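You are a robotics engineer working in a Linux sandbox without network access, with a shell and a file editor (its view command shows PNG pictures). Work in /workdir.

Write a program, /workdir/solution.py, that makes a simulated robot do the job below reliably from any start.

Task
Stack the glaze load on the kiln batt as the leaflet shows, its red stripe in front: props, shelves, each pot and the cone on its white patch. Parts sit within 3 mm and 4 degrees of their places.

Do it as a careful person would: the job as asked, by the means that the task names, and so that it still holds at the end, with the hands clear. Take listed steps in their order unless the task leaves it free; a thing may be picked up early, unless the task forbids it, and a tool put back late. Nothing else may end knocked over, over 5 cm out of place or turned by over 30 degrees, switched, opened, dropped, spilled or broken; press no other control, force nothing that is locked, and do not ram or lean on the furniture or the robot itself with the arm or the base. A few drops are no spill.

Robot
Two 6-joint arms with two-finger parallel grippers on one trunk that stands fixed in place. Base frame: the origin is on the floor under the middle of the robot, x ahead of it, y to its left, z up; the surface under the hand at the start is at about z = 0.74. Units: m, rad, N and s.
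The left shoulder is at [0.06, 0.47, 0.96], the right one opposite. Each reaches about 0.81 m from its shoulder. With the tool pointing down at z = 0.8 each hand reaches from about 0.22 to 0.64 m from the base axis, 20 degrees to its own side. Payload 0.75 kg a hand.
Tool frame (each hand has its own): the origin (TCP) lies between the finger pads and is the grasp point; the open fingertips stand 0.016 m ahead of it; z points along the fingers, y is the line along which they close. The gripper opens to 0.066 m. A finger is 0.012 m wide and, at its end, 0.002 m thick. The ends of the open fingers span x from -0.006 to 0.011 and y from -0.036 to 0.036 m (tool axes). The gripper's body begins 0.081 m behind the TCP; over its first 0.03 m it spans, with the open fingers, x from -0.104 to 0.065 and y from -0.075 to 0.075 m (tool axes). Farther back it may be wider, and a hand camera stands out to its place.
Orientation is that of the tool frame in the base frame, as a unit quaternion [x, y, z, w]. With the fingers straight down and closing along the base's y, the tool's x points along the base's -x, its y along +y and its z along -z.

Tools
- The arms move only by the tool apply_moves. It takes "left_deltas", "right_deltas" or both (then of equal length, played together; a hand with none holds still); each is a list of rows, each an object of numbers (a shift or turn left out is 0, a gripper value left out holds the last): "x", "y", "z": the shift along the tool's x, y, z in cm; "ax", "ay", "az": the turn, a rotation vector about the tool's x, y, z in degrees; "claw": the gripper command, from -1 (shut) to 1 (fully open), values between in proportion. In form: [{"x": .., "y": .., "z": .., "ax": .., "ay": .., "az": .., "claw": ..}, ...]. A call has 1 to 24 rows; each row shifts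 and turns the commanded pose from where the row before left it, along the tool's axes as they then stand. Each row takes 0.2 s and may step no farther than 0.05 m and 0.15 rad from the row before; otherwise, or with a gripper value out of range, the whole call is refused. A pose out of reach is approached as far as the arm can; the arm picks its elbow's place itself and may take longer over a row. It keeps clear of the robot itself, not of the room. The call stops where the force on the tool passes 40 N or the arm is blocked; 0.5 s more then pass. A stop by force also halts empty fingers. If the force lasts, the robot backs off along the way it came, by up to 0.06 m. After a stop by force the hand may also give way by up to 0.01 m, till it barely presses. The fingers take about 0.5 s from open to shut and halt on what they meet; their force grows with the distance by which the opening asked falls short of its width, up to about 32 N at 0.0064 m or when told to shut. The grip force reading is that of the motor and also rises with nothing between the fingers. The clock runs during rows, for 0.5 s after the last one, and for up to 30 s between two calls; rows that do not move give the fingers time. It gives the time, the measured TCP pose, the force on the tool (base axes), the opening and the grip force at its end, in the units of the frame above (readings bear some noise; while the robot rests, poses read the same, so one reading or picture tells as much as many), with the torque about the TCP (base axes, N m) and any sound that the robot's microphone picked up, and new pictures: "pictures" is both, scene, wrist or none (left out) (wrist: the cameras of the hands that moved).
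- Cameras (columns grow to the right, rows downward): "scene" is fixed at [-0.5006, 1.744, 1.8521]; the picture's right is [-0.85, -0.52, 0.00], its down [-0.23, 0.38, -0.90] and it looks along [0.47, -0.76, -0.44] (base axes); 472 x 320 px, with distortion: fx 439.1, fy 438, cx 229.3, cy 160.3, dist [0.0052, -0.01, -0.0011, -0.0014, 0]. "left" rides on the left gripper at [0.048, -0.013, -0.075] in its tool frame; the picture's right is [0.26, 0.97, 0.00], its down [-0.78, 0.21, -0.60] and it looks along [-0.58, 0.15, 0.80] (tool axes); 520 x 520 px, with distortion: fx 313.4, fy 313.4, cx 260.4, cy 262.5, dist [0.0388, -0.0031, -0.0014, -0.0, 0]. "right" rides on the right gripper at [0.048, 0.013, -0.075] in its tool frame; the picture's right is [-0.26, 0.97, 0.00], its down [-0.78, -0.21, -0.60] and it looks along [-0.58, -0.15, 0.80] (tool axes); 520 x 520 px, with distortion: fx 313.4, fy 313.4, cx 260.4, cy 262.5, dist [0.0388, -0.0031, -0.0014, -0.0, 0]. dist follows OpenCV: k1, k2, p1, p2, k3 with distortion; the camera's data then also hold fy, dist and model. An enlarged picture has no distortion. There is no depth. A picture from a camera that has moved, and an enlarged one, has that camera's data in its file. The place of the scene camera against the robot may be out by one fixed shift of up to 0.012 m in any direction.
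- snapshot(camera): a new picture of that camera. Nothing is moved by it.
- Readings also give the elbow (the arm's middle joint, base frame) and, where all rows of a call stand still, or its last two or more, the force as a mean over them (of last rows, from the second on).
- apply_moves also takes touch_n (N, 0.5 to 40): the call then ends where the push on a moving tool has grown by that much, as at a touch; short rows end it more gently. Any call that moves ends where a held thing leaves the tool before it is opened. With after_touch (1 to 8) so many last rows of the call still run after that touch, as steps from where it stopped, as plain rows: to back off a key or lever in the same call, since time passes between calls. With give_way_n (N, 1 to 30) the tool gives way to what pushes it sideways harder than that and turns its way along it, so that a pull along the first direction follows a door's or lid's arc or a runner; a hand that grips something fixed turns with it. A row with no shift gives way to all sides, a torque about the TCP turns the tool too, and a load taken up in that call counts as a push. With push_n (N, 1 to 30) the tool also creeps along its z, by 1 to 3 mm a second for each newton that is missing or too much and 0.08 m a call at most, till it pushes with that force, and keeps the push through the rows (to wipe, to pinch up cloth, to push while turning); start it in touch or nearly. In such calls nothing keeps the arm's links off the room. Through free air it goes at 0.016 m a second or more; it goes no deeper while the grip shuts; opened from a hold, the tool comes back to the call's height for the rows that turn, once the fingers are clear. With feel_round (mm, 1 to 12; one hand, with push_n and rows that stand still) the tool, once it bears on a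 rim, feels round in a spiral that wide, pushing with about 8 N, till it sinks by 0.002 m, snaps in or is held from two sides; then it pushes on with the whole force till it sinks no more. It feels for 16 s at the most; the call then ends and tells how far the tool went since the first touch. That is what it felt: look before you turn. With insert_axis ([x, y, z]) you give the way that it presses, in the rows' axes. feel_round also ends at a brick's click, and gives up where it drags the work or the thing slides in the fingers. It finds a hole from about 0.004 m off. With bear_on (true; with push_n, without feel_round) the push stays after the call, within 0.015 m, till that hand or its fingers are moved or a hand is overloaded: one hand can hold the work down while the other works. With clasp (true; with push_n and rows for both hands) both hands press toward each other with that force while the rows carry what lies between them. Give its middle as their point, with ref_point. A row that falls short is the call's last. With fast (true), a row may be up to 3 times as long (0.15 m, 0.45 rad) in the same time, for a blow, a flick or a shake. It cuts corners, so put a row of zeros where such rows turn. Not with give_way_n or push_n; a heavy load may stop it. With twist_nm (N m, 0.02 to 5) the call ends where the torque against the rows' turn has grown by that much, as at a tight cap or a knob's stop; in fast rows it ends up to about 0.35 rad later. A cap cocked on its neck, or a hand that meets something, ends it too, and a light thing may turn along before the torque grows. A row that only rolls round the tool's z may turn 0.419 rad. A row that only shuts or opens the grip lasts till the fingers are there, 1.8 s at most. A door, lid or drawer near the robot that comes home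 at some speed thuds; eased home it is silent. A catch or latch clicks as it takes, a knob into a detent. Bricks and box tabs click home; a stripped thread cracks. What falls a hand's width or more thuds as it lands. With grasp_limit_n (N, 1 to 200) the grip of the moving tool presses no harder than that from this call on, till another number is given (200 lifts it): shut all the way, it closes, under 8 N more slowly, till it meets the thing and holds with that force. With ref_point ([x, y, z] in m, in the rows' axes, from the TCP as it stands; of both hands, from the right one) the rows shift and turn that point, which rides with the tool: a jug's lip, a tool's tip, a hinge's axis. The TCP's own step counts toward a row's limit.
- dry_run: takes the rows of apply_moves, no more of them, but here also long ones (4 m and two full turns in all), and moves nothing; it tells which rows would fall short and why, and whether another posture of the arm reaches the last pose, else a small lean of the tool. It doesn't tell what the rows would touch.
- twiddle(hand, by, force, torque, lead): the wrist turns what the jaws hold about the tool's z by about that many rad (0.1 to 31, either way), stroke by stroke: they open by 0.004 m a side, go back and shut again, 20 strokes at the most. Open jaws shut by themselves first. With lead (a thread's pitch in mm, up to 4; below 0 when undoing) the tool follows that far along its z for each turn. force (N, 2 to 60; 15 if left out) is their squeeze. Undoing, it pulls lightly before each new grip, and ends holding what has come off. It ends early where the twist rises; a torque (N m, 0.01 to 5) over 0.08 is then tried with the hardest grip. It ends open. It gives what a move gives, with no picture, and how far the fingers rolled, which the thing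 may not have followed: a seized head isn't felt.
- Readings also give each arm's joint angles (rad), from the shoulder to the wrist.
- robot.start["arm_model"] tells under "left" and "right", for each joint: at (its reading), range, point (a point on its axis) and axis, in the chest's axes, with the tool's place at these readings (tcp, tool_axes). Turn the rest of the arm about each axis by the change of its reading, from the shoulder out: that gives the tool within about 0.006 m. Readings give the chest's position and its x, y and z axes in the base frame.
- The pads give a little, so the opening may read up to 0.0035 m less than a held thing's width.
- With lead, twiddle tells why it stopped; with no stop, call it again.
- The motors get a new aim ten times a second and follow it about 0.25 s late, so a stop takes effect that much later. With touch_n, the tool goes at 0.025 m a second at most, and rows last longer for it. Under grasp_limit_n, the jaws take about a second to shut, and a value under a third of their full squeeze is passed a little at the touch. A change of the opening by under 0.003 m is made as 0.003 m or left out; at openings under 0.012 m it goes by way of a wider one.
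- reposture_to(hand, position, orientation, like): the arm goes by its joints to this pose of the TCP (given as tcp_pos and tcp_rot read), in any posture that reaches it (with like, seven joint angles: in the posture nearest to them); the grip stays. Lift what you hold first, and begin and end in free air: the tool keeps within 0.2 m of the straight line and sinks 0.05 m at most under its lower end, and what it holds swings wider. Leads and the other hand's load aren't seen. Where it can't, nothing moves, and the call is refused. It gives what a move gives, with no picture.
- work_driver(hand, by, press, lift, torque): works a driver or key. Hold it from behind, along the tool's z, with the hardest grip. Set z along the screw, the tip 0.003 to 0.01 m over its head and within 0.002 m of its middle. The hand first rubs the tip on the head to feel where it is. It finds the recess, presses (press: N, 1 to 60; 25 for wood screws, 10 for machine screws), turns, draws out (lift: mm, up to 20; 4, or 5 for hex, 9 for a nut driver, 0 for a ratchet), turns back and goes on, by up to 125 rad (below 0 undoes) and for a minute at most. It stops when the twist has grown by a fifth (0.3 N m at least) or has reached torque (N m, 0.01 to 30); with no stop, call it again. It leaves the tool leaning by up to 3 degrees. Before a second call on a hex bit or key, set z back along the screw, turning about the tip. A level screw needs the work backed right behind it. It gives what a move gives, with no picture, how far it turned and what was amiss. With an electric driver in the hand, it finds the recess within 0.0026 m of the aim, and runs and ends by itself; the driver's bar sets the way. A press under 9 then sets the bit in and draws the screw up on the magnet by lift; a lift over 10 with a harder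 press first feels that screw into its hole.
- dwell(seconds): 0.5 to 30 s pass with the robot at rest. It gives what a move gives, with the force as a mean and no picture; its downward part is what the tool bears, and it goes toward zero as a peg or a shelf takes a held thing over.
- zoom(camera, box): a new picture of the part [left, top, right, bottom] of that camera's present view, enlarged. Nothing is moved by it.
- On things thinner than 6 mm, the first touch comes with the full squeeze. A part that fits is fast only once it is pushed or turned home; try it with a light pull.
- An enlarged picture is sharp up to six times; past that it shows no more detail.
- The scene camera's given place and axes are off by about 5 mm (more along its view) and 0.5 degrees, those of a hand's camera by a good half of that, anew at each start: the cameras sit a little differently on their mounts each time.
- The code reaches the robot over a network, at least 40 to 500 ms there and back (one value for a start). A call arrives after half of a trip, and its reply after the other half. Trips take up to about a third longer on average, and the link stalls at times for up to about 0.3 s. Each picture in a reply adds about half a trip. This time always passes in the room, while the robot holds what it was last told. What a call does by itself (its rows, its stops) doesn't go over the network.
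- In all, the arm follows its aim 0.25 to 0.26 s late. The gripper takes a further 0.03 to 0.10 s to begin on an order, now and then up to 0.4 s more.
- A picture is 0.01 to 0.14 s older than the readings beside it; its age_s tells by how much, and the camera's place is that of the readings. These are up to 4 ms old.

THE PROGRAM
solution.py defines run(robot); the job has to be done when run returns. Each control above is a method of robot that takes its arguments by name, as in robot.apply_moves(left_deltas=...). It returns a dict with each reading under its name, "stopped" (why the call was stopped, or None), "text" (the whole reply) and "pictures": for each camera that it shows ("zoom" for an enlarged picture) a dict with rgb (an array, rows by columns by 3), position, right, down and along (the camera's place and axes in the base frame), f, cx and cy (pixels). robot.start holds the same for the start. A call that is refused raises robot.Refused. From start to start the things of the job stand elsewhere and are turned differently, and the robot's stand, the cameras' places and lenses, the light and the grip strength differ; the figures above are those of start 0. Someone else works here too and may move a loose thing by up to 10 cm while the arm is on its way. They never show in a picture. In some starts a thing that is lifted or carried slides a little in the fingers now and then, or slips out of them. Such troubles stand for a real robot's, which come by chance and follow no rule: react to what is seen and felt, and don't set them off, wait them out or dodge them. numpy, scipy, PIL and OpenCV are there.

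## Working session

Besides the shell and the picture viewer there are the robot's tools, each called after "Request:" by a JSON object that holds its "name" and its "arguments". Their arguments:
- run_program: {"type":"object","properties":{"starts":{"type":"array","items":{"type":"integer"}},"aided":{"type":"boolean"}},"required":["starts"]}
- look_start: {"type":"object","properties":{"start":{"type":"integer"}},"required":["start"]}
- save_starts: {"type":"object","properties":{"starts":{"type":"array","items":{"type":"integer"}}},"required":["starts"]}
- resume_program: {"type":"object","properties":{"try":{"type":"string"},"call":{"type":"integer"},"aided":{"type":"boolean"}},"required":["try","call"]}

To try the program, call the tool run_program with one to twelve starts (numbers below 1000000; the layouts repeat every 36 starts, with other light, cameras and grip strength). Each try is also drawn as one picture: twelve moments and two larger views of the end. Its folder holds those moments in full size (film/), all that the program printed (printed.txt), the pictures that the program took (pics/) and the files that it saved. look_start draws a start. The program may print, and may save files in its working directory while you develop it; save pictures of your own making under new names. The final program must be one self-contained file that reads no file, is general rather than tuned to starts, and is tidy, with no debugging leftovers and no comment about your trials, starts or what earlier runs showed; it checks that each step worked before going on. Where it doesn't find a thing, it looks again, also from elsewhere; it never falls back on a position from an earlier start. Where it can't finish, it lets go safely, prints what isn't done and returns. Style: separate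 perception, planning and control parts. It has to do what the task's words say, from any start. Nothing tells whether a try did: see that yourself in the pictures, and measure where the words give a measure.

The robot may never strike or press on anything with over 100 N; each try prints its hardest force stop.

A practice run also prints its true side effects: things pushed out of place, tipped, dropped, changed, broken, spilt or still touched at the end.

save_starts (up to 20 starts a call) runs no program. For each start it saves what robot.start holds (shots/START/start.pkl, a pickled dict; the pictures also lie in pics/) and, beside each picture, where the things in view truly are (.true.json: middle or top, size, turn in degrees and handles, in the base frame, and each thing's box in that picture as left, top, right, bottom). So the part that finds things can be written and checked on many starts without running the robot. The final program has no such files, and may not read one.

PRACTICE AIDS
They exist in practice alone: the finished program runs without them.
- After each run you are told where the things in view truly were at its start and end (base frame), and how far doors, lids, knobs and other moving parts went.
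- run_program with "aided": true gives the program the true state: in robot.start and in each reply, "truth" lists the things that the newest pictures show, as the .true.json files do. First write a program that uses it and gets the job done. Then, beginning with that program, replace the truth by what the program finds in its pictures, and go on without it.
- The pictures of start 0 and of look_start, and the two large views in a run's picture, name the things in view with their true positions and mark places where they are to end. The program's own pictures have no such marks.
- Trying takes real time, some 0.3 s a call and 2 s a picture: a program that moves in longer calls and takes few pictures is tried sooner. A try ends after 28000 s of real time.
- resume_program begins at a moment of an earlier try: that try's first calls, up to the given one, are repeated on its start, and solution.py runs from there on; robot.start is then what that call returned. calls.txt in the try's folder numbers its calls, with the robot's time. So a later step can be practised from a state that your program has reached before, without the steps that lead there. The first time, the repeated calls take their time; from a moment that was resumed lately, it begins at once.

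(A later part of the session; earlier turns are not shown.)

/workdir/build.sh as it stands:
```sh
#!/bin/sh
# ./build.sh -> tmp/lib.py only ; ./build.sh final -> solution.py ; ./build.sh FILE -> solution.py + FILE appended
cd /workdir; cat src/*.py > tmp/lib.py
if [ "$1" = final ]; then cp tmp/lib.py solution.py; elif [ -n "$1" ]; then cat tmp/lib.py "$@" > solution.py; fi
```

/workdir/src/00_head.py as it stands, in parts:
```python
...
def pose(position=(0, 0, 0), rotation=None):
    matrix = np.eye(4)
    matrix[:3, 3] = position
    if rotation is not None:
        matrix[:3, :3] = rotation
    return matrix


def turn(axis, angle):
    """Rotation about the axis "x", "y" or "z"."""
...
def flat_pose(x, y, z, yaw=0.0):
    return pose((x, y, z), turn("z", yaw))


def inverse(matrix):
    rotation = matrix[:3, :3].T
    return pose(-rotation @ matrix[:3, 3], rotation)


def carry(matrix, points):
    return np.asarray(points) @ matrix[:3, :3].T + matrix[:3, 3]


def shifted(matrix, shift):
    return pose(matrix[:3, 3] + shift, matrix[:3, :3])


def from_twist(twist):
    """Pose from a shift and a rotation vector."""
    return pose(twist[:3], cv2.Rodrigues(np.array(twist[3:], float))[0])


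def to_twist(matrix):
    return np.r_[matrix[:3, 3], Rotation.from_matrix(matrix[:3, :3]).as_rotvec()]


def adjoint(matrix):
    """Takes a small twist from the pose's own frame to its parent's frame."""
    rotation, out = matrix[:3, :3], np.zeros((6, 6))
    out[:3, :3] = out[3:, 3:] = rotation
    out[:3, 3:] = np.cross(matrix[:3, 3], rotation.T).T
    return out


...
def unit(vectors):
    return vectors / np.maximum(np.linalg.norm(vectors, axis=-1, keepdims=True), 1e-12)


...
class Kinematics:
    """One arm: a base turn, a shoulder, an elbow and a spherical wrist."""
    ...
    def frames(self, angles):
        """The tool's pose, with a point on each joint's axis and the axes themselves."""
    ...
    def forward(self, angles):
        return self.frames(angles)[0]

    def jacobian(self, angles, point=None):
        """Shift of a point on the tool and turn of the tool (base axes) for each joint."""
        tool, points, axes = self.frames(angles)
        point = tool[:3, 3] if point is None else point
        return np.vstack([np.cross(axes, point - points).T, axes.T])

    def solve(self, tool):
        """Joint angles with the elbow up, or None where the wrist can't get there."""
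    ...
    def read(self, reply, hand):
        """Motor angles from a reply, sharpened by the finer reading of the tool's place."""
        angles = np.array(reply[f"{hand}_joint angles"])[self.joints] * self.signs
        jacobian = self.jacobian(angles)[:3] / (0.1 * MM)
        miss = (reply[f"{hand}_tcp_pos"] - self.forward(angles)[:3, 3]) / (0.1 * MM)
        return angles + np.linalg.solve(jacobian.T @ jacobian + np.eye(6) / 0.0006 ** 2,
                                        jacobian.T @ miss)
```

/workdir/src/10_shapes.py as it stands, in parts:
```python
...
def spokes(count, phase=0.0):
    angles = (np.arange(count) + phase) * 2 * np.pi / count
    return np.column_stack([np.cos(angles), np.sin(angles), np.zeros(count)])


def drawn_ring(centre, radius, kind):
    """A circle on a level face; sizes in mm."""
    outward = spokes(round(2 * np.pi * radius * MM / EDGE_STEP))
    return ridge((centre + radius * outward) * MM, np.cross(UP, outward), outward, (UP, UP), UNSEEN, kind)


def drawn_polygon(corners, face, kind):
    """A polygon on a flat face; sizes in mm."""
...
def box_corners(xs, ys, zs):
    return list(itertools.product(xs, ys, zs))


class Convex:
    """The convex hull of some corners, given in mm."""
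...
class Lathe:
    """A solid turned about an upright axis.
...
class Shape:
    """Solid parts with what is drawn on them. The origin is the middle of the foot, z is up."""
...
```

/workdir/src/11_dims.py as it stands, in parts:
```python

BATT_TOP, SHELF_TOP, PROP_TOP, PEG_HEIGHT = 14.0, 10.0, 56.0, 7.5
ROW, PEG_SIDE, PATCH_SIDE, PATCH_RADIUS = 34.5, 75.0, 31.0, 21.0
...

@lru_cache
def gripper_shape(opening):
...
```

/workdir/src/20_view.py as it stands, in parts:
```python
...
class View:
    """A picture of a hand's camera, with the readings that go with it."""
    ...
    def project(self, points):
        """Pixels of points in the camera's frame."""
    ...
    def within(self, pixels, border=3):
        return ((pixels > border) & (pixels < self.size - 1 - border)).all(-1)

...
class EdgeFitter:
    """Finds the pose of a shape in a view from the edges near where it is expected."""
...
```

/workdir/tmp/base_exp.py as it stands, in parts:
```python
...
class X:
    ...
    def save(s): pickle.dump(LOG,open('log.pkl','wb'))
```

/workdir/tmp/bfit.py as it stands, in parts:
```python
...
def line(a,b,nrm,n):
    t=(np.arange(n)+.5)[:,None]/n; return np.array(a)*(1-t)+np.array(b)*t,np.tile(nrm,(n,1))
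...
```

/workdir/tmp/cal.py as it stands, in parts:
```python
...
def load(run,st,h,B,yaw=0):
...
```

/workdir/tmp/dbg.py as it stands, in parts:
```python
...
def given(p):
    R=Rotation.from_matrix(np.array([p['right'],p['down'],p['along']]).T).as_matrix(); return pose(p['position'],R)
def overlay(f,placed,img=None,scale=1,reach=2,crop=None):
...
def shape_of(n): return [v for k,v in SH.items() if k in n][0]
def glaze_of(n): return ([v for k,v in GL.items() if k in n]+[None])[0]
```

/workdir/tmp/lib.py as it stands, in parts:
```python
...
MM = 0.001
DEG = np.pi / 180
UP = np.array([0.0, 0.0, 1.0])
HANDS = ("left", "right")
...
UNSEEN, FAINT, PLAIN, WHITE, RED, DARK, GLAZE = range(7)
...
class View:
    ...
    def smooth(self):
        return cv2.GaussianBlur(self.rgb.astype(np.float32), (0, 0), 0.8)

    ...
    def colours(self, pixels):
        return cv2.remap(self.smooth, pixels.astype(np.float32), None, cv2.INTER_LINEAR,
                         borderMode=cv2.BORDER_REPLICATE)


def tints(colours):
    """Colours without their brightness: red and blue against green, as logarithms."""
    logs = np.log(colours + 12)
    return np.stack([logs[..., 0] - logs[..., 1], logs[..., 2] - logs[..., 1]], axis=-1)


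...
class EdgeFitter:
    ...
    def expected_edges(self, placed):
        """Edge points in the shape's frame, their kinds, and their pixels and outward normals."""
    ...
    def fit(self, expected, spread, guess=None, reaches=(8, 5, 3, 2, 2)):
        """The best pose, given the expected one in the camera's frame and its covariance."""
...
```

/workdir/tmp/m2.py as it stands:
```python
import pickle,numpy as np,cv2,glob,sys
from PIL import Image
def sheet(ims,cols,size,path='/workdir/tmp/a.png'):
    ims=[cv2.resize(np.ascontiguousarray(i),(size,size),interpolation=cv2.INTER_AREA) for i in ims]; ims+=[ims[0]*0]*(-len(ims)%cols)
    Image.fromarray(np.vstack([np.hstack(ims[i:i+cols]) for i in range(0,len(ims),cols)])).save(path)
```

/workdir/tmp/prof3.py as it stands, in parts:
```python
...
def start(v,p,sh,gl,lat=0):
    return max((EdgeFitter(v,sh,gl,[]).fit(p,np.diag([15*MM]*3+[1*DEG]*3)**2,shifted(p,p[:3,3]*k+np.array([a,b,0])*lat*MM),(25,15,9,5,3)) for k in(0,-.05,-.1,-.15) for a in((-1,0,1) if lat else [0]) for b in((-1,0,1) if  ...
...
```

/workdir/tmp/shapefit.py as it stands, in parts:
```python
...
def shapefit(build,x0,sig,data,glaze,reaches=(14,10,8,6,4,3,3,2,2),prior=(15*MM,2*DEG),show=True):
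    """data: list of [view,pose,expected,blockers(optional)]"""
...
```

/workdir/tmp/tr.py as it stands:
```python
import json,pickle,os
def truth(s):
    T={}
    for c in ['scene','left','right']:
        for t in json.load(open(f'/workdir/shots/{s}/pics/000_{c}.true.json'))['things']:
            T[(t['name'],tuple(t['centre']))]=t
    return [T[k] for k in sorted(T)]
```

View /workdir/tmp/a.png

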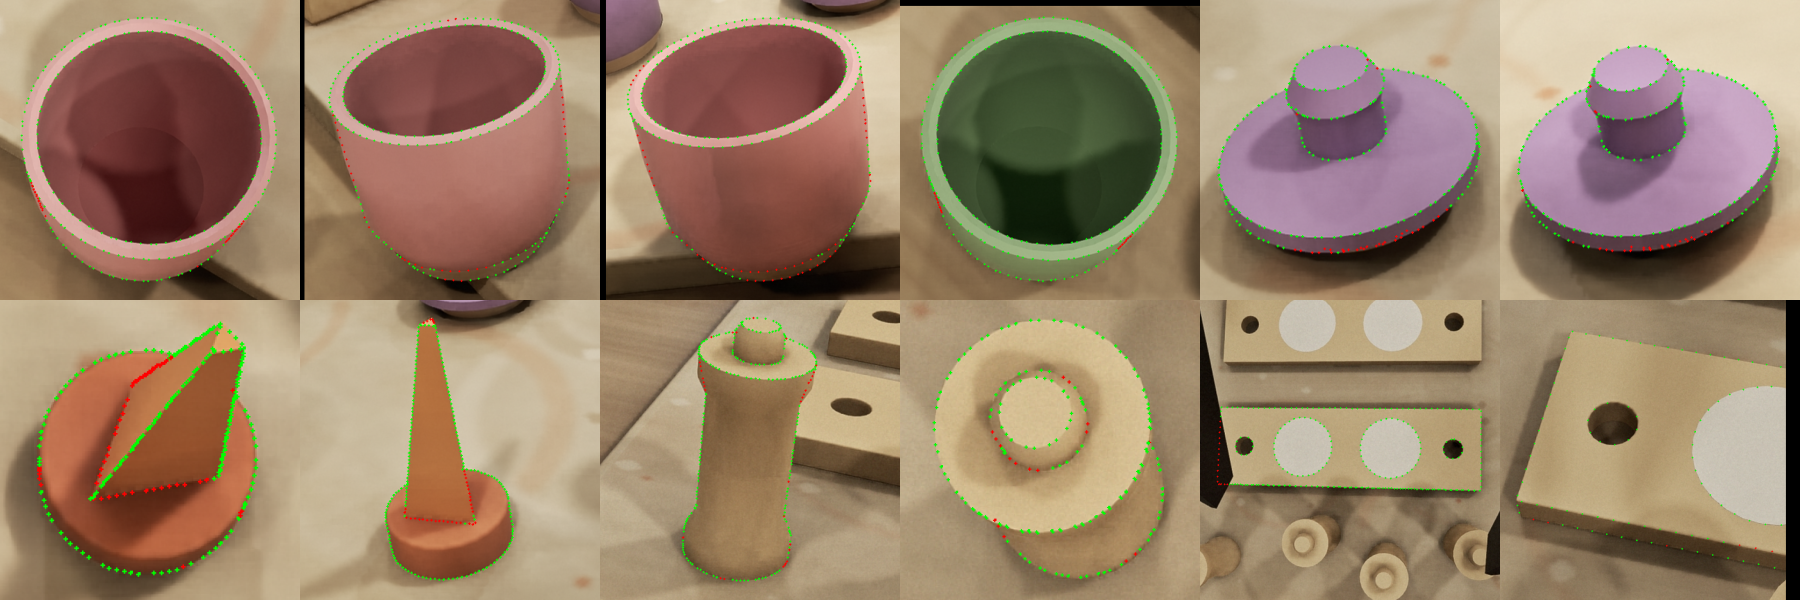

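```bash
cd /workdir; python3 - <<'E'
p='src/11_dims.py'; s=open(p).read()
a=s.index('BATT_TOP,'); b=s.index('@lru_cache')
s=s[:a]+'''BATT_TOP, SHELF_TOP, PROP_TOP, PEG_HEIGHT, LID_SEAT = 14.0, 10.0, 56.0, 7.5, 28.0
ROW, PEG_SIDE, PATCH_SIDE, PATCH_RADIUS = 34.0, 74.0, 31.0, 21.0
PEG = [(6, 0, UNSEEN), (6, 5.2, UNSEEN), (4.5, PEG_HEIGHT, PLAIN)]
PEG_SPOTS = list(itertools.product((ROW, -ROW), (PEG_SIDE, -PEG_SIDE)))

BOARD = Shape([Convex(box_corners((-155, 155), (-380, 380), (0, 12)), PLAIN, PLAIN)])
BATT = Shape([Convex(box_corners((-67.5, 67.5), (-92.5, 92.5), (0, BATT_TOP)), FAINT, FAINT)]
             + [Lathe(PEG, PLAIN, (x, y, BATT_TOP)) for x, y in PEG_SPOTS],
             [drawn_ring((x, 0, BATT_TOP), PATCH_RADIUS, WHITE) for x in (ROW, -ROW)]
             + [drawn_polygon([(-66, -45, BATT_TOP), (-66, 45, BATT_TOP),
                               (-60, 45, BATT_TOP), (-60, -45, BATT_TOP)], UP, RED)])
SHELF = Shape([Convex(box_corners((-28, 28), (-93, 93), (0, SHELF_TOP)), PLAIN, PLAIN)],
              [drawn_ring((0, y, SHELF_TOP), PATCH_RADIUS, WHITE) for y in (PATCH_SIDE, -PATCH_SIDE)]
              + [drawn_ring((0, y, SHELF_TOP), 6.7, DARK) for y in (PEG_SIDE, -PEG_SIDE)])
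PROP = Shape([Lathe([(14, 0, UNSEEN), (14, 6, UNSEEN), (11.5, 11, UNSEEN), (11.5, 45, UNSEEN),
                     (14, 50, UNSEEN), (14, PROP_TOP, PLAIN)], PLAIN),
              Lathe(PEG, PLAIN, (0, 0, PROP_TOP))])
CUP = Shape([Lathe([(18.4, 0, UNSEEN), (21.4, 5.5, GLAZE), (24.9, 12.5, UNSEEN), (26, 43.5, UNSEEN),
                    (24.5, 44, UNSEEN)], GLAZE, bare=5.4)], [drawn_ring((0, 0, 43.7), 22.9, DARK)])
VASE = Shape([Lathe([(15.5, 0, UNSEEN), (18, 5, GLAZE), (21.3, 12, UNSEEN), (21.4, 33.6, UNSEEN),
                     (10.9, 53, UNSEEN), (9.6, 62, UNSEEN), (12.1, 68.4, UNSEEN), (10.5, 70, UNSEEN)],
                    GLAZE, bare=4.9)])
INK_POT = Shape([Lathe([(20.2, 0, UNSEEN), (23, 5.2, GLAZE), (22.8, 26, UNSEEN), (19.8, 34, UNSEEN)],
                       GLAZE, bare=5.1)], [drawn_ring((0, 0, 34), 17, DARK)])
LID = Shape([Lathe([(14, 0, UNSEEN), (16, 3, UNSEEN), (16, 6.3, UNSEEN), (21.5, 6.3, UNSEEN), (21.5, 9.5, PLAIN),
                    (7, 12.4, UNSEEN), (6.9, 20.2, UNSEEN), (8, 21.5, UNSEEN), (6, 25.5, UNSEEN)],
                   GLAZE, bare=6.2)])
CONE = Shape([Lathe([(14, 0, UNSEEN), (14, 8.3, UNSEEN)], GLAZE),
              Convex([radius * turn("z", -np.pi / 2) @ spoke + (0, -lean, z) for spoke in spokes(3)
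                      for radius, lean, z in ((9.7, 0, 8.3), (2, 5.3, 58))], GLAZE, PLAIN)])


'''+s[b:]
open(p,'w').write(s)
E
./build.sh
cat > tmp/fing2.py <<'E'
from shapefit import *
import glob
def b(x):
    P=[]
    for side in(1,-1):
        i=side*x[8]/2
        P.append(Convex(box_corners((x[0],x[1]),(i,i+side*x[2]),(x[3],))+box_corners((x[4],x[5]),(i,i+side*x[6]),(x[7],)),DARK))
    return Shape(P)
D=[]
for s in range(0,36,2):
    S=pickle.load(open(f'shots/{s}/start.pkl','rb'))
    for h in HANDS:
        p=S['pictures'][h]; T=pose(S[h+'_tcp_pos'],Rotation.from_quat(S[h+'_tcp_rot']).as_matrix()); E=inverse(given(p))@T
        v=View(p,h,None,0); D.append([v,E,E])
x0=[-4.5,4.8,2.6,16,-11,14,18,-22,66]
for d in D:
    f=EdgeFitter(d[0],b(x0),None,[]); F=f.fit(d[2],np.diag([2*MM]*3+[.4*DEG]*3)**2,None,(30,20,10,5,3)); d[1]=F.pose
x,i=shapefit(b,x0,[1,1,1,.01,2,2,2,.01,.01],D,None,(12,9,6,6,6),(2*MM,.4*DEG))
e=np.array([to_twist(d[2]@inverse(d[1]))*([1e3]*3+[57.3]*3) for d in D])
print(e[0::2].mean(0),e[0::2].std(0),e[1::2].mean(0),e[1::2].std(0),sep='\n')
sheet([overlay(EdgeFitter(d[0],b(x),None,[]),d[1])[100:420,100:420] for d in D[:4]],4,400)
E
python3 tmp/fing2.py
```

```text
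x [ -2.03   7.77   1.37  16.    -9.76  15.87  16.42 -22.    66.  ] 
 sd [0.3  0.31 0.28 0.01 0.31 0.3  0.17 0.01 0.01] inl 0.6
[ 0.8   0.59  1.3   0.08 -0.12 -0.13]
[1.03 1.64 2.27 0.1  0.07 0.15]
[-0.32  0.81 -0.33 -0.    0.15  0.06]
[2.08 1.74 2.17 0.13 0.11 0.16]
```

View /workdir/tmp/a.png

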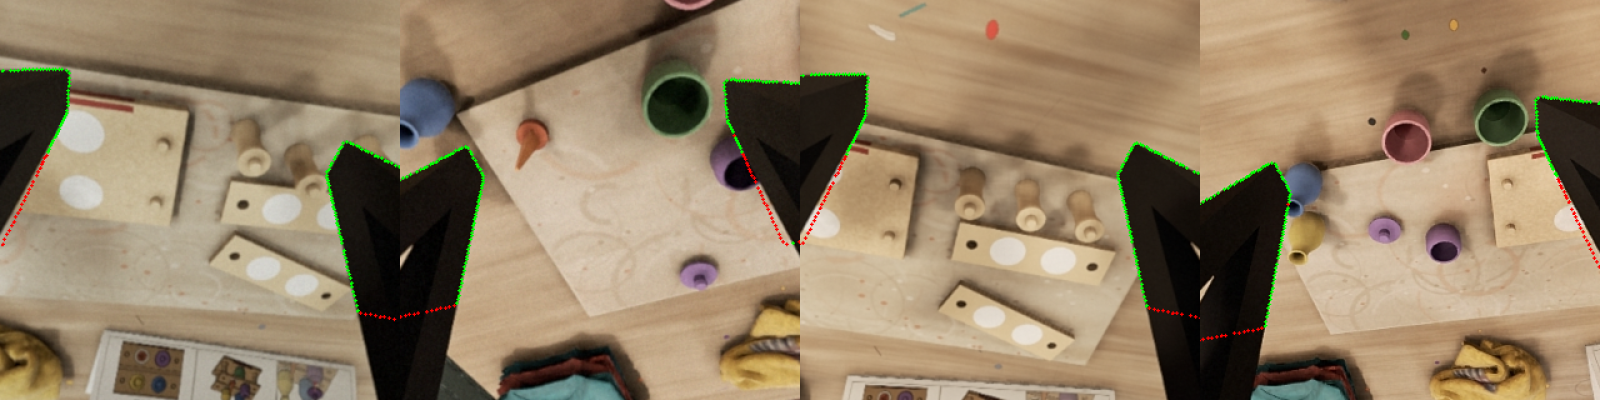

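```bash
cd /workdir; python3 - <<'E'
s=open('tmp/fing2.py').read()
s=s.replace("(i,i+side*x[6]),(x[7],)","(i+side*x[9],i+side*x[6]),(x[7],)").replace("-22,66]","-22,66,1]").replace("[-4.5,4.8,2.6,16,-11,14,18,","[-2,7.8,1.6,16,-10,16,16.5,").replace(".01,.01],D",".01,.01,2],D").replace("range(0,36,2)","range(0,36)")
open('tmp/fing2.py','w').write(s)
E
python3 tmp/fing2.py; cat > tmp/x.py <<'E'
from dbg import *
for s in(4,6,8):
    S,L,T=pickle.load(open(f'runs/010_start{s}/log.pkl','rb'))
    for h in HANDS:
        K=Kinematics(S['arm_model'][h],np.array(S['chest position']))
        M=[to_twist(inverse(K.forward(K.read(r,h)))@given(r['pictures'][h]))*([1e3]*3+[57.3]*3) for r in [S]+[l[2] for l in L if l[0]==h]]
        print(s,h,M[0],np.mean(M[1:],0),np.std(M[1:],0))
E
python3 tmp/x.py
```

```text
x [ -1.52   8.42   1.65  16.   -14.54  16.47  16.79 -22.    66.     3.44] 
 sd [0.23 0.23 0.15 0.01 0.28 0.23 0.14 0.01 0.01 0.09] inl 0.69
[ 0.01 -0.14  0.67  0.05  0.03 -0.1 ]
[1.68 1.53 2.87 0.11 0.08 0.14]
[ 0.03  0.37 -0.9  -0.02  0.01  0.1 ]
[1.99 1.67 2.73 0.14 0.07 0.17]
4 left [ 49.   -13.97 -75.05 -31.27 -23.93  72.4 ] [ 48.18 -13.71 -75.19 -31.2  -23.9   72.42] [0.35 0.14 0.11 0.05 0.03 0.03]
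4 right [ 48.3   12.77 -74.04 -25.72 -33.32 100.89] [ 48.37  12.85 -73.99 -25.76 -33.37 100.86] [0.16 0.13 0.16 0.03 0.04 0.04]
6 left [ 48.41 -11.89 -75.37 -31.03 -24.05  72.47] [ 48.77 -12.02 -75.28 -31.07 -24.08  72.41] [0.28 0.37 0.18 0.05 0.04 0.04]
6 right [ 48.08  13.02 -73.54 -25.56 -33.53 100.87] [ 48.15  12.89 -73.91 -25.54 -33.43 100.88] [0.16 0.13 0.14 0.03 0.06 0.04]
8 left [ 47.44 -12.16 -75.07 -31.25 -23.93  72.31] [ 47.95 -12.   -75.3  -31.26 -23.93  72.39] [0.41 0.12 0.11 0.03 0.04 0.03]
8 right [ 48.26  12.83 -73.96 -25.85 -33.36 100.77] [ 48.23  12.8  -73.85 -25.84 -33.38 100.82] [0.12 0.09 0.11 0.04 0.05 0.03]
```

```bash
cd /workdir; python3 - <<'E'
p='src/11_dims.py'; s=open(p).read()
a=s.index('@lru_cache')
s=s[:a]+'''def blade(side, opening, back):
    """One finger in the tool frame, from its tip to `back` mm behind the TCP."""
    corners = []
    for z in (16, -back):
        run = (16 - z) / 38
        inner, outer = opening / 2 + 3.4 * run, opening / 2 + 1.7 + 15.1 * run
        corners += box_corners((-1.5 - 13 * run, 8.4 + 8.1 * run), (side * inner, side * outer), (z,))
    return Convex(corners, DARK)


@lru_cache(maxsize=None)
def fingers(opening):
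    """Both fingers with their brackets, for an opening in mm."""
    brackets = [Convex(box_corners((-28, 30), (side * opening / 2, side * (opening / 2 + 38)), (-81, -49)))
                for side in (1, -1)]
    return Shape([blade(1, opening, 60), blade(-1, opening, 60)] + brackets)


FINGERTIPS = Shape([blade(1, 66, 22), blade(-1, 66, 22)])
HAND_BODY = Shape([Convex(box_corners((-106, 67), (-76, 76), (-150, -81))),
                   Convex(box_corners((-45, 45), (-45, 45), (-245, -150))),
                   Convex(box_corners((35, 72), (-38, 38), (-100, -66)))])


@dataclass(eq=False)
class Thing:
    """One part of the load. Its pose is in the base frame, or in the tool frame while a hand holds it."""
    name: str
    shape: Shape
    glaze: tuple = None
    pose: np.ndarray = None
    holder: str = None
'''
open(p,'w').write(s)
E
cat > src/30_belief.py <<'E'


class ArmModel:
    """Turns motor angles into the true poses of a tool and its camera.

    The errors are: an offset for each joint, the sag of three joints under the arm's weight, the
    load on the tool, a shift of the whole arm, the camera's mount, and a small rest that changes
    from posture to posture.
    """

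    BENDS, LOAD, SHIFT, MOUNT, REST = slice(0, 10), 9, slice(10, 13), slice(13, 19), slice(19, 25)
    SPREAD = np.r_[[2 * DEG] * 6, 1.2 * DEG, 1.2 * DEG, 0.7 * DEG, 1e-3, [1.0 * MM] * 3,
                   [2.5 * MM] * 3, [0.35 * DEG] * 3, [0.3 * MM] * 3, [0.08 * DEG] * 3]

    def __init__(self, start, hand):
        self.kinematics = Kinematics(start["arm_model"][hand], np.array(start["chest position"]))
        picture = start["pictures"][hand]
        axes = Rotation.from_matrix(np.array([picture[key] for key in ("right", "down", "along")]).T)
        tool = self.kinematics.forward(self.kinematics.read(start, hand))
        self.given_mount = inverse(tool) @ pose(picture["position"], axes.as_matrix())
        self.errors = np.zeros(len(self.SPREAD))

    def bend_slopes(self, angles):
        """How each joint's true angle depends on the first group of errors."""
        tool, points, axes = self.kinematics.frames(angles)
        masses = np.array([(points[1] + points[2]) / 2, (points[2] + points[3]) / 2,
                           carry(tool, (-0.01, 0, -0.11)), tool[:3, 3]])
        levers = np.cross(masses[:, None] - points, -UP)
        levers = (levers * axes).sum(2)
        slopes = np.eye(6, 10)
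        slopes[1, 6] = levers[:3, 1] @ (0.8, 0.75, 1) / 0.7
        slopes[2, 7] = levers[1:3, 2] @ (0.75, 1) / 0.4
        slopes[[3, 4], 8] = levers[2, [3, 4]] / 0.09
        slopes[:, self.LOAD] = levers[3] * (0, 0.1, 0.1, 0.3, 0.3, 0) * DEG
        return slopes

    def true_angles(self, angles):
        return angles + self.bend_slopes(angles) @ self.errors[self.BENDS]

    def tool(self, angles):
        tool = self.kinematics.forward(self.true_angles(angles))
        return shifted(tool, self.errors[self.SHIFT]) @ from_twist(self.errors[self.REST])

    @property
    def mount(self):
        return self.given_mount @ from_twist(self.errors[self.MOUNT])

    def camera(self, angles):
        return self.tool(angles) @ self.mount

    def motor_angles(self, tool):
        """The motor angles that bring the tool to a pose, or None."""
        bare = shifted(tool @ inverse(from_twist(self.errors[self.REST])), -self.errors[self.SHIFT])
        wanted = angles = self.kinematics.solve(bare)
        if wanted is not None:
            for _ in range(2):
                angles = wanted - self.bend_slopes(angles) @ self.errors[self.BENDS]
        return angles

    def camera_slopes(self, angles):
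        """How the camera's pose, as a twist in its own frame, depends on all errors."""
        back = self.tool(angles)[:3, :3].T
        joints = self.kinematics.jacobian(self.true_angles(angles)) @ self.bend_slopes(angles)
        slopes = np.zeros((6, len(self.errors)))
        slopes[:, self.BENDS] = np.vstack([back @ joints[:3], back @ joints[3:]])
        slopes[:3, self.SHIFT] = back
        slopes[:, self.REST] = np.eye(6)
        slopes = adjoint(inverse(self.mount)) @ slopes
        slopes[:, self.MOUNT] = np.eye(6)
        return slopes


def spread_of(placed, shift, tilt, spin, pivot=(0, 0, 0)):
    """Covariance of a pose's own twist, from spreads along its parent's axes about a point of its own."""
    into = adjoint(pose(pivot, placed[:3, :3].T))
    return into @ np.diag(np.r_[np.broadcast_to(shift, 3), tilt, tilt, spin] ** 2) @ into.T


class Belief:
    """An extended Kalman filter over the errors of both arms and the poses of all things."""

    def __init__(self, start, things):
        self.things = things
        self.arms = {hand: ArmModel(start, hand) for hand in HANDS}
        self.tips = {hand: Thing("fingertips", FINGERTIPS, holder=hand) for hand in HANDS}
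        owners = [*HANDS, *self.tips.values(), *things]
        ends = np.cumsum([len(ArmModel.SPREAD)] * 2 + [6] * (len(owners) - 2))
        self.slots = {owner: np.arange(begin, end) for owner, begin, end in zip(owners, [0, *ends], ends)}
        self.covariance = np.eye(ends[-1])
        self.last_view = dict.fromkeys(HANDS)
        for hand in HANDS:
            self.unlink(self.slots[hand], np.diag(ArmModel.SPREAD ** 2))
            self.put(self.tips[hand], pose(), np.diag([0.2 * MM] * 3 + [0.3 * DEG] * 3) ** 2, hand)

    def unlink(self, slots, spread):
        self.covariance[slots] = self.covariance[:, slots] = 0
        self.covariance[np.ix_(slots, slots)] = spread

    def put(self, thing, placed, spread, holder=None):
        """Start afresh with a thing's pose."""
        thing.pose, thing.holder = placed, holder
        self.unlink(self.slots[thing], spread)

    def loosen(self, thing, spread):
        self.covariance[np.ix_(self.slots[thing], self.slots[thing])] += spread

    def change_load(self, hand, spread):
        self.arms[hand].errors[ArmModel.LOAD] = 0
        self.unlink(self.slots[hand][[ArmModel.LOAD]], spread ** 2)

    def camera(self, view):
        return self.arms[view.hand].camera(view.angles)

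    def turn_to(self, view):
        """The posture's own small error carries over to the next view only if that is near."""
        last = self.last_view[view.hand]
        if last is not view and last is not None:
            kept = 0.9 * np.exp(-np.abs(view.angles - last.angles).max() / 0.2)
            slots = self.slots[view.hand][ArmModel.REST]
            self.arms[view.hand].errors[ArmModel.REST] *= kept
            self.covariance[slots] *= kept
            self.covariance[:, slots] *= kept
            self.covariance[slots, slots] += (1 - kept ** 2) * ArmModel.SPREAD[ArmModel.REST] ** 2
        self.last_view[view.hand] = view

    def seen_from(self, view, thing):
        """The thing's expected pose in the camera's frame."""
        return inverse(self.arms[view.hand].mount if thing.holder else self.camera(view)) @ thing.pose

    def slopes(self, view, thing):
        """How that pose depends on the filter's state."""
        camera = self.arms[view.hand].camera_slopes(view.angles)
        if thing.holder:
            camera[:, :ArmModel.MOUNT.start] = camera[:, ArmModel.REST] = 0
        slopes = np.zeros((6, len(self.covariance)))
        slopes[:, self.slots[view.hand]] = -adjoint(inverse(self.seen_from(view, thing))) @ camera
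        slopes[:, self.slots[thing]] = np.eye(6)
        return slopes

    def spread_in(self, view, thing):
        slopes = self.slopes(view, thing)
        return slopes @ self.covariance @ slopes.T

    def accept(self, view, thing, fit):
        """Take a fit into the filter."""
        slopes = self.slopes(view, thing)
        link = self.covariance @ slopes.T
        spread = slopes @ link
        change = link @ np.linalg.solve(spread, to_twist(inverse(self.seen_from(view, thing)) @ fit.pose))
        self.covariance -= link @ np.linalg.solve(np.eye(6) + fit.information @ spread, fit.information) @ link.T
        self.covariance = (self.covariance + self.covariance.T) / 2
        for owner, slots in self.slots.items():
            if owner in HANDS:
                self.arms[owner].errors += change[slots]
            elif owner.pose is not None:
                owner.pose = owner.pose @ from_twist(change[slots])

    def fitter(self, view, thing):
        """An edge fitter for the thing that knows what else is in the way."""
        blockers = [] if thing.shape is FINGERTIPS else [
            (fingers(round(view.opening / MM)), self.arms[view.hand].mount, 0.8 * MM)]
        ray = unit(carry(self.seen_from(view, thing), thing.shape.middle))
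        for other in self.things:
            if other is thing or other.pose is None or other.holder not in (None, view.hand):
                continue
            placed = self.seen_from(view, other)
            middle = carry(placed, other.shape.middle)
            if np.linalg.norm(np.cross(middle, ray)) < thing.shape.radius + other.shape.radius + 0.04:
                flat = other.shape in (BOARD, BATT, SHELF)
                blockers.append((other.shape, inverse(placed), -1.0 * MM if flat else 1.0 * MM))
        return EdgeFitter(view, thing.shape, thing.glaze, blockers)
E
./build.sh
cat >> tmp/dbg.py <<'E'
from tr import truth
def load(s,run='010'):
    S,L,T=pickle.load(open(f'/workdir/runs/{run}_start{s}/log.pkl','rb'))
    K={h:Kinematics(S['arm_model'][h],np.array(S['chest position'])) for h in HANDS}
    V=[]
    for h,tag,r in [(h,'start',S) for h in HANDS]+L:
        if h in r['pictures']: v=View(r['pictures'][h],h,K[h].read(r,h),r[h+'_gripper_width']); v.tag=tag; V.append(v)
    return S,V
def tpose(t): return flat_pose(*t['centre'][:2],t['foot_top_z'][0],(t['yaw']+90)*DEG)
E
cat > tmp/t1.py <<'E'
from dbg import *
import itertools
for s in (4,6,8,9,11,13,22,24,30,33):
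    S,V=load(s); T=[t for t in truth(s) if t['tilt']<3 and 'leaf' not in t['name'] and 'board' not in t['name']]
    th=[Thing(t['name'],shape_of(t['name']),glaze_of(t['name'])) for t in T]; B=Belief(S,th)
    batt=[x for x in th if 'batt' in x.name][0]; t0=time.time()
    for x,t in zip(th,T):
        if x is batt: B.put(x,tpose(t),spread_of(tpose(t),(.02,.02,.0003),.05*DEG,3*DEG))
    for v in V[:2]:
        x=B.tips[v.hand]; B.turn_to(v); F=B.fitter(v,x).fit(B.seen_from(v,x),B.spread_in(v,x),None,(30,20,10,5,3,2)); B.accept(v,x,F)
    o=[]
    for v in [v for v in V if v.tag=='batt']:
        B.turn_to(v); f=B.fitter(v,batt); E=B.seen_from(v,batt); C=B.spread_in(v,batt)
        F=f.fit(E,C)
        if F.share<.6: F=max((f.fit(E,C,shifted(E,np.array([a,b,0])*.015),(20,12,8,5,3,2)) for a in range(-2,3) for b in range(-2,3)),key=lambda F:F.matched)
        o.append(round(float(F.share),2))
        if F.share>.45: B.accept(v,batt,F)
    for x,t in zip(th,T):
        if x is not batt: B.put(x,tpose(t),spread_of(tpose(t),(.005,.005,.0003),.1*DEG,3*DEG))
    sh={}
    for v in V[2:]:
        if v.tag=='batt': continue
        B.turn_to(v)
        for x in sorted(th,key=lambda x:x is not batt):
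            E=B.seen_from(v,x)
            if not v.within(v.project(carry(E,x.shape.middle))): continue
            F=B.fitter(v,x).fit(E,B.spread_in(v,x),None,(12,8,5,3,2,2))
            if F.expected>25:
                sh.setdefault(x.name[-4:],[]).append(F.share)
                if F.share>.45: B.accept(v,x,F)
    print(s,o,'t%.0f'%(time.time()-t0),{k:(round(float(np.median(v)),2),round(float(min(v)),2)) for k,v in sh.items()})
    e=np.array([(x.pose[:3,3]-tpose(t)[:3,3])*1e3 for x,t in zip(th,T)]); print('   err mean',e.mean(0),'std',e.std(0),[ (B.arms[h].errors[6:9]/DEG,B.arms[h].errors[10:13]/MM) for h in HANDS])
E
python3 tmp/t1.py | sed 's/array//g'
```

```text
4 [0.88, 0.87, 0.86, 0.85, 0.84] t3 {'ripe': (0.85, 0.79), 'helf': (0.93, 0.87), 'prop': (0.67, 0.54), ' cup': (0.66, 0.01), ' pot': (0.73, 0.58), 'vase': (0.65, 0.0), ' lid': (0.58, 0.28)}
   err mean [ 7.12 -0.48  0.  ] std [0.55 0.33 0.16] [(([-0.19,  0.12,  0.19]), ([-1.64,  0.31,  0.01])), (([ 0.17, -0.13,  0.4 ]), ([-1.77, -0.11, -0.4 ]))]
6 [0.82, 0.82, 0.83, 0.79, 0.89, 0.88, 0.87] t2 {'ripe': (0.82, 0.77), 'helf': (0.87, 0.78), 'prop': (0.6, 0.44), ' pot': (0.66, 0.57), ' cup': (0.7, 0.57), 'cone': (0.73, 0.64), ' lid': (0.63, 0.49), 'vase': (0.78, 0.73)}
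   err mean [ 6.71 -4.74  0.02] std [3.14 0.77 0.22] [(([-0.08, -0.1 , -0.27]), ([-2.22,  0.65, -0.99])), (([-0.15,  0.08, -0.16]), ([-0.43,  0.83, -0.95]))]
8 [0.86, 0.88, 0.86, 0.85, 0.85] t2 {'ripe': (0.84, 0.81), 'helf': (0.92, 0.86), ' lid': (0.69, 0.54), 'prop': (0.68, 0.56), ' cup': (0.82, 0.66), ' pot': (0.78, 0.65), 'cone': (0.77, 0.54), 'vase': (0.81, 0.77)}
   err mean [0.3  1.72 0.  ] std [0.72 0.57 0.26] [(([ 0.06, -0.03,  0.33]), ([ 0.34, -1.35,  0.24])), (([ 0.06, -0.14,  0.12]), ([-0.5 ,  0.73, -0.66]))]
9 [0.9, 0.87, 0.9, 0.88, 0.81] t2 {'ripe': (0.82, 0.76), ' cup': (0.75, 0.61), 'helf': (0.9, 0.66), ' lid': (0.62, 0.54), ' pot': (0.71, 0.52), 'prop': (0.71, 0.51), 'vase': (0.7, 0.55), 'cone': (0.66, 0.49)}
   err mean [ 1.79 -1.53  0.01] std [1.66 0.51 0.23] [(([-0.  ,  0.38,  0.21]), ([-1.07,  0.23, -0.74])), (([-0.02, -0.4 ,  0.2 ]), ([ 0.4 ,  0.63, -1.08]))]
11 [0.91, 0.88, 0.89, 0.86, 0.81] t3 {'ripe': (0.84, 0.62), ' cup': (0.8, 0.55), ' lid': (0.63, 0.58), ' pot': (0.77, 0.63), 'vase': (0.5, 0.34), 'helf': (0.93, 0.89), 'prop': (0.72, 0.59), 'cone': (0.66, 0.53)}
   err mean [0.1  0.13 0.02] std [1.29 0.53 0.17] [(([ 0.06, -0.41,  0.12]), ([ 0.28,  1.1 , -1.25])), (([ 0.39, -0.48,  0.25]), ([-0.32, -1.35, -1.26]))]
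13 [0.83, 0.84, 0.83, 0.83] t2 {'ripe': (0.83, 0.77), ' cup': (0.78, 0.51), 'helf': (0.88, 0.83), ' lid': (0.66, 0.55), 'prop': (0.69, 0.52), ' pot': (0.74, 0.59), 'vase': (0.84, 0.76)}
   err mean [ 0.45 -1.62  0.01] std [0.79 0.24 0.25] [(([-0.05, -0.28, -0.02]), ([-0.65, -0.7 , -0.69])), (([-0.01, -0.43,  0.22]), ([ 0.26,  1.36, -0.13]))]
22 [0.87, 0.86, 0.87, 0.83, 0.82] t3 {'ripe': (0.84, 0.71), ' cup': (0.78, 0.58), 'helf': (0.93, 0.88), 'prop': (0.68, 0.54), ' lid': (0.64, 0.56), ' pot': (0.71, 0.65), 'vase': (0.79, 0.58)}
   err mean [-3.56  1.38  0.01] std [1.27 0.41 0.15] [(([-0.15,  0.2 , -0.12]), ([ 1.17,  1.95, -0.03])), (([-0.08, -0.02, -0.2 ]), ([ 0.44, -2.42, -1.49]))]
24 [0.88, 0.84, 0.86, 0.86, 0.88, 0.86] t3 {'ripe': (0.86, 0.78), 'helf': (0.93, 0.86), 'prop': (0.69, 0.55), ' pot': (0.74, 0.65), ' cup': (0.73, 0.66), 'cone': (0.77, 0.51), ' lid': (0.62, 0.53), 'vase': (0.8, 0.63)}
   err mean [-0.08  0.5   0.01] std [0.88 0.33 0.22] [(([-0.17, -0.07, -0.11]), ([ 0.33,  0.53, -0.66])), (([ 0.04, -0.16,  0.11]), ([-0.24, -0.9 , -0.19]))]
30 [0.87, 0.85, 0.83, 0.87, 0.87, 0.82, 0.85] t3 {'ripe': (0.83, 0.79), 'helf': (0.91, 0.83), 'prop': (0.68, 0.55), ' pot': (0.77, 0.64), 'vase': (0.75, 0.46), ' cup': (0.74, 0.63), ' lid': (0.64, 0.55)}
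   err mean [ 1.92 -3.63  0.  ] std [1.5  0.55 0.35] [(([ 0.14, -0.17,  0.19]), ([-1.22, -0.06, -0.02])), (([-0.07, -0.23,  0.39]), ([-0.21,  1.4 , -0.35]))]
33 [0.87, 0.85, 0.86, 0.83, 0.83, 0.83, 0.81] t2 {'ripe': (0.82, 0.69), 'helf': (0.92, 0.8), 'prop': (0.66, 0.55), ' cup': (0.67, 0.42), ' lid': (0.66, 0.49), ' pot': (0.59, 0.54), 'cone': (0.81, 0.54), 'vase': (0.75, 0.63)}
   err mean [-3.71  0.18  0.  ] std [1.15 0.52 0.24] [(([0.06, 0.1 , 0.33]), ([0.39, 0.42, 0.38])), (([-0.14,  0.19,  0.06]), ([ 1.57,  0.01, -0.59]))]
```

```bash
cd /workdir; ls src
python3 - <<'E'
s=open('/workdir/tmp/t1.py').read()
s=s.replace("for s in (4,","COL={};OFF=[]\nfor s in (4,")
s=s.replace("                if F.share>.45: B.accept(v,x,F)\n","""                if F.share>.45:
                    B.accept(v,x,F)
                    if v.tag=='survey':
                        f=B.fitter(v,x); pts,k,px,n=f.expected_edges(F.pose)
                        for kind in(GLAZE,WHITE,RED,PLAIN):
                            m=k==kind
                            if m.sum()>10 and (kind!=PLAIN or x.glaze is None):
                                ci=v.colours((px[m]-n[m]*(2.5 if kind!=RED else 1.5))[None])[0]; co=v.colours((px[m]+n[m]*4)[None])[0]
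                                COL.setdefault((x.name[:6],kind),[]).append((s,v.hand,np.median(tints(ci),0),np.median(tints(co),0),np.median(tints(v.smooth[:260:4,::4]).reshape(-1,2),0),np.median(ci.max(1))))
""")
s=s[:s.index("    print(s,o,")]+"    OFF+=[B.arms[h].errors[:6]/DEG for h in HANDS]\n"
s+='''
print('offset rms',np.sqrt(np.mean(np.square(OFF),0)))
import PIL.Image
im=np.full((800,1600,3),255,'uint8'); cols=dict(green=(0,160,0),pink=(255,100,180),blue=(0,0,255),yello=(200,200,0),purpl=(140,0,200),ink=(200,100,255),witne=(255,120,0))
for (n,k),L in COL.items():
    c=[v for kk,v in cols.items() if n.startswith(kk)]; c=c[0] if c else {WHITE:(0,200,200),RED:(200,0,0),PLAIN:(120,90,40)}[k]
    for s,h,a,b,m,br in L:
        for off,p,cc in((0,a,c),(0,m,(0,0,0)),(800,a-m,c),(800,b-m,(170,170,170))):
            cv2.circle(im,(int(off+350+p[0]*350),int(400-p[1]*350)),2,cc,-1)
for off in(0,800):
    for g in np.arange(-1,1.3,.2):
        cv2.line(im,(int(off+350+g*350),395),(int(off+350+g*350),405),(0,0,0)); cv2.line(im,(off+345,int(400-g*350)),(off+355,int(400-g*350)),(0,0,0))
PIL.Image.fromarray(im).save('tmp/a.png')
'''
open('/workdir/tmp/t2.py','w').write(s)
E
python3 tmp/t2.py
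```

```text
00_head.py
10_shapes.py
11_dims.py
20_view.py
30_belief.py
offset rms [0.89 0.32 0.41 2.51 1.52 2.62]
```

View /workdir/tmp/a.png

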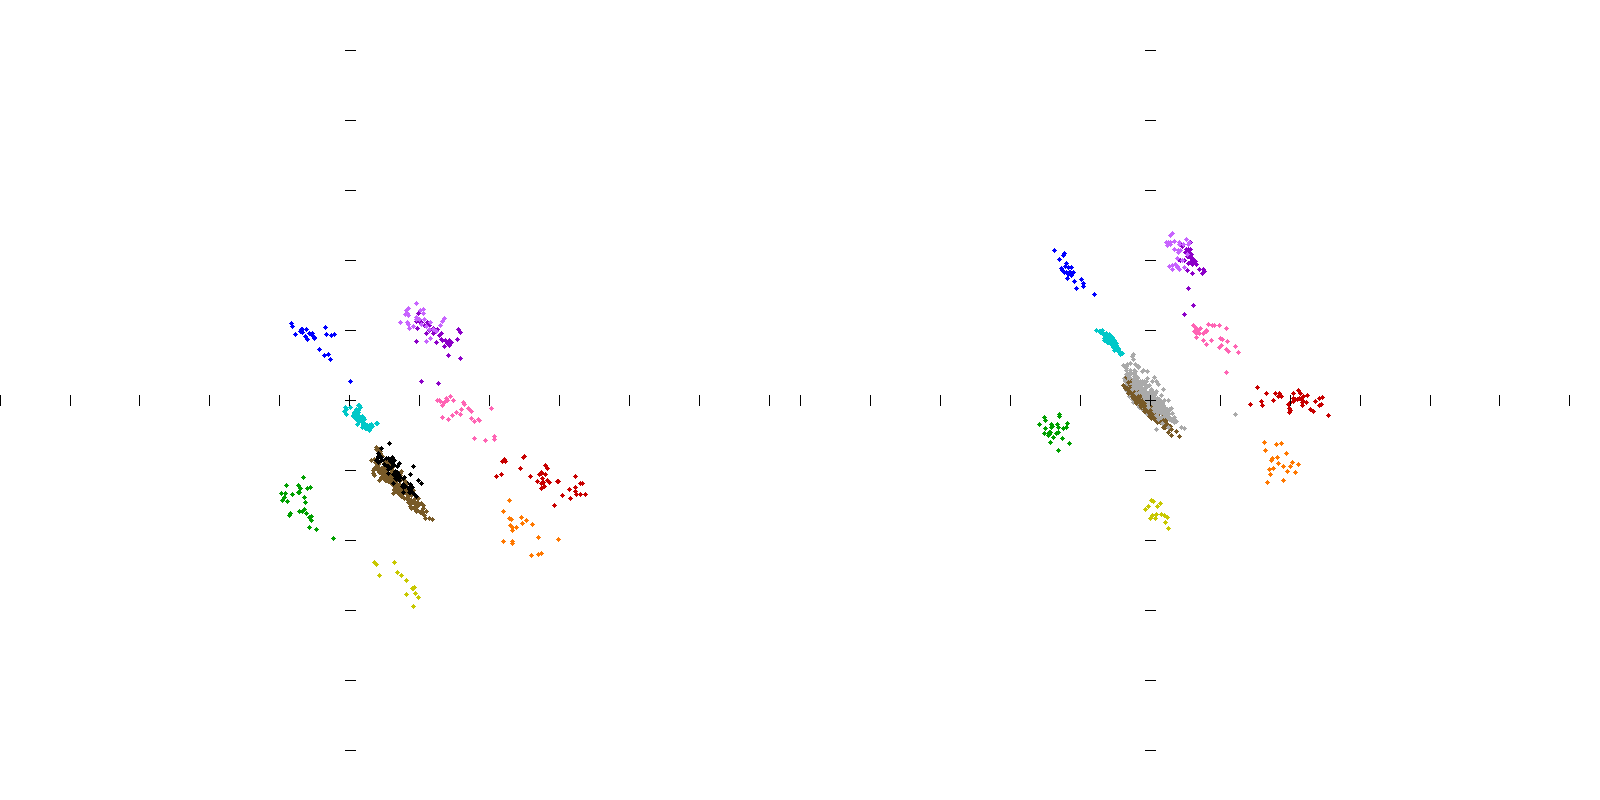

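```bash
cd /workdir; python3 - <<'E'
p='src/30_belief.py'; s=open(p).read()
s=s.replace("""np.r_[[2 * DEG] * 6, 1.2 * DEG, 1.2 * DEG, 0.7 * DEG, 1e-3, [1.0 * MM] * 3,
                   [2.5 * MM] * 3,""","""np.r_[np.array([0.5, 0.45, 0.55, 2.7, 2.0, 2.7, 0.35, 0.4, 0.35]) * DEG, 1e-3, [1.0 * MM] * 3,
                   [2.5 * MM] * 3,""")
open(p,'w').write(s)
E
./build.sh; cat > tmp/x.py <<'E'
from dbg import *
ims=[]
for s in (4,6,8,9,11,13,22,24,30,33):
    S,V=load(s); v=[v for v in V if v.tag=='survey'][2]
    t=tints(cv2.GaussianBlur(v.smooth,(0,0),1.5)); m=np.median(t[:260].reshape(-1,2),0)
    y=(t-m)@np.array([-.83,-.56]); g=np.clip(128+y*1800,0,255).astype('uint8'); g[v.smooth.max(2)<50]=0
    ims.append(np.dstack([g]*3)[::-1,::-1])
sheet(ims,5,320)
E
python3 tmp/x.py
```

```text
(no output)
```

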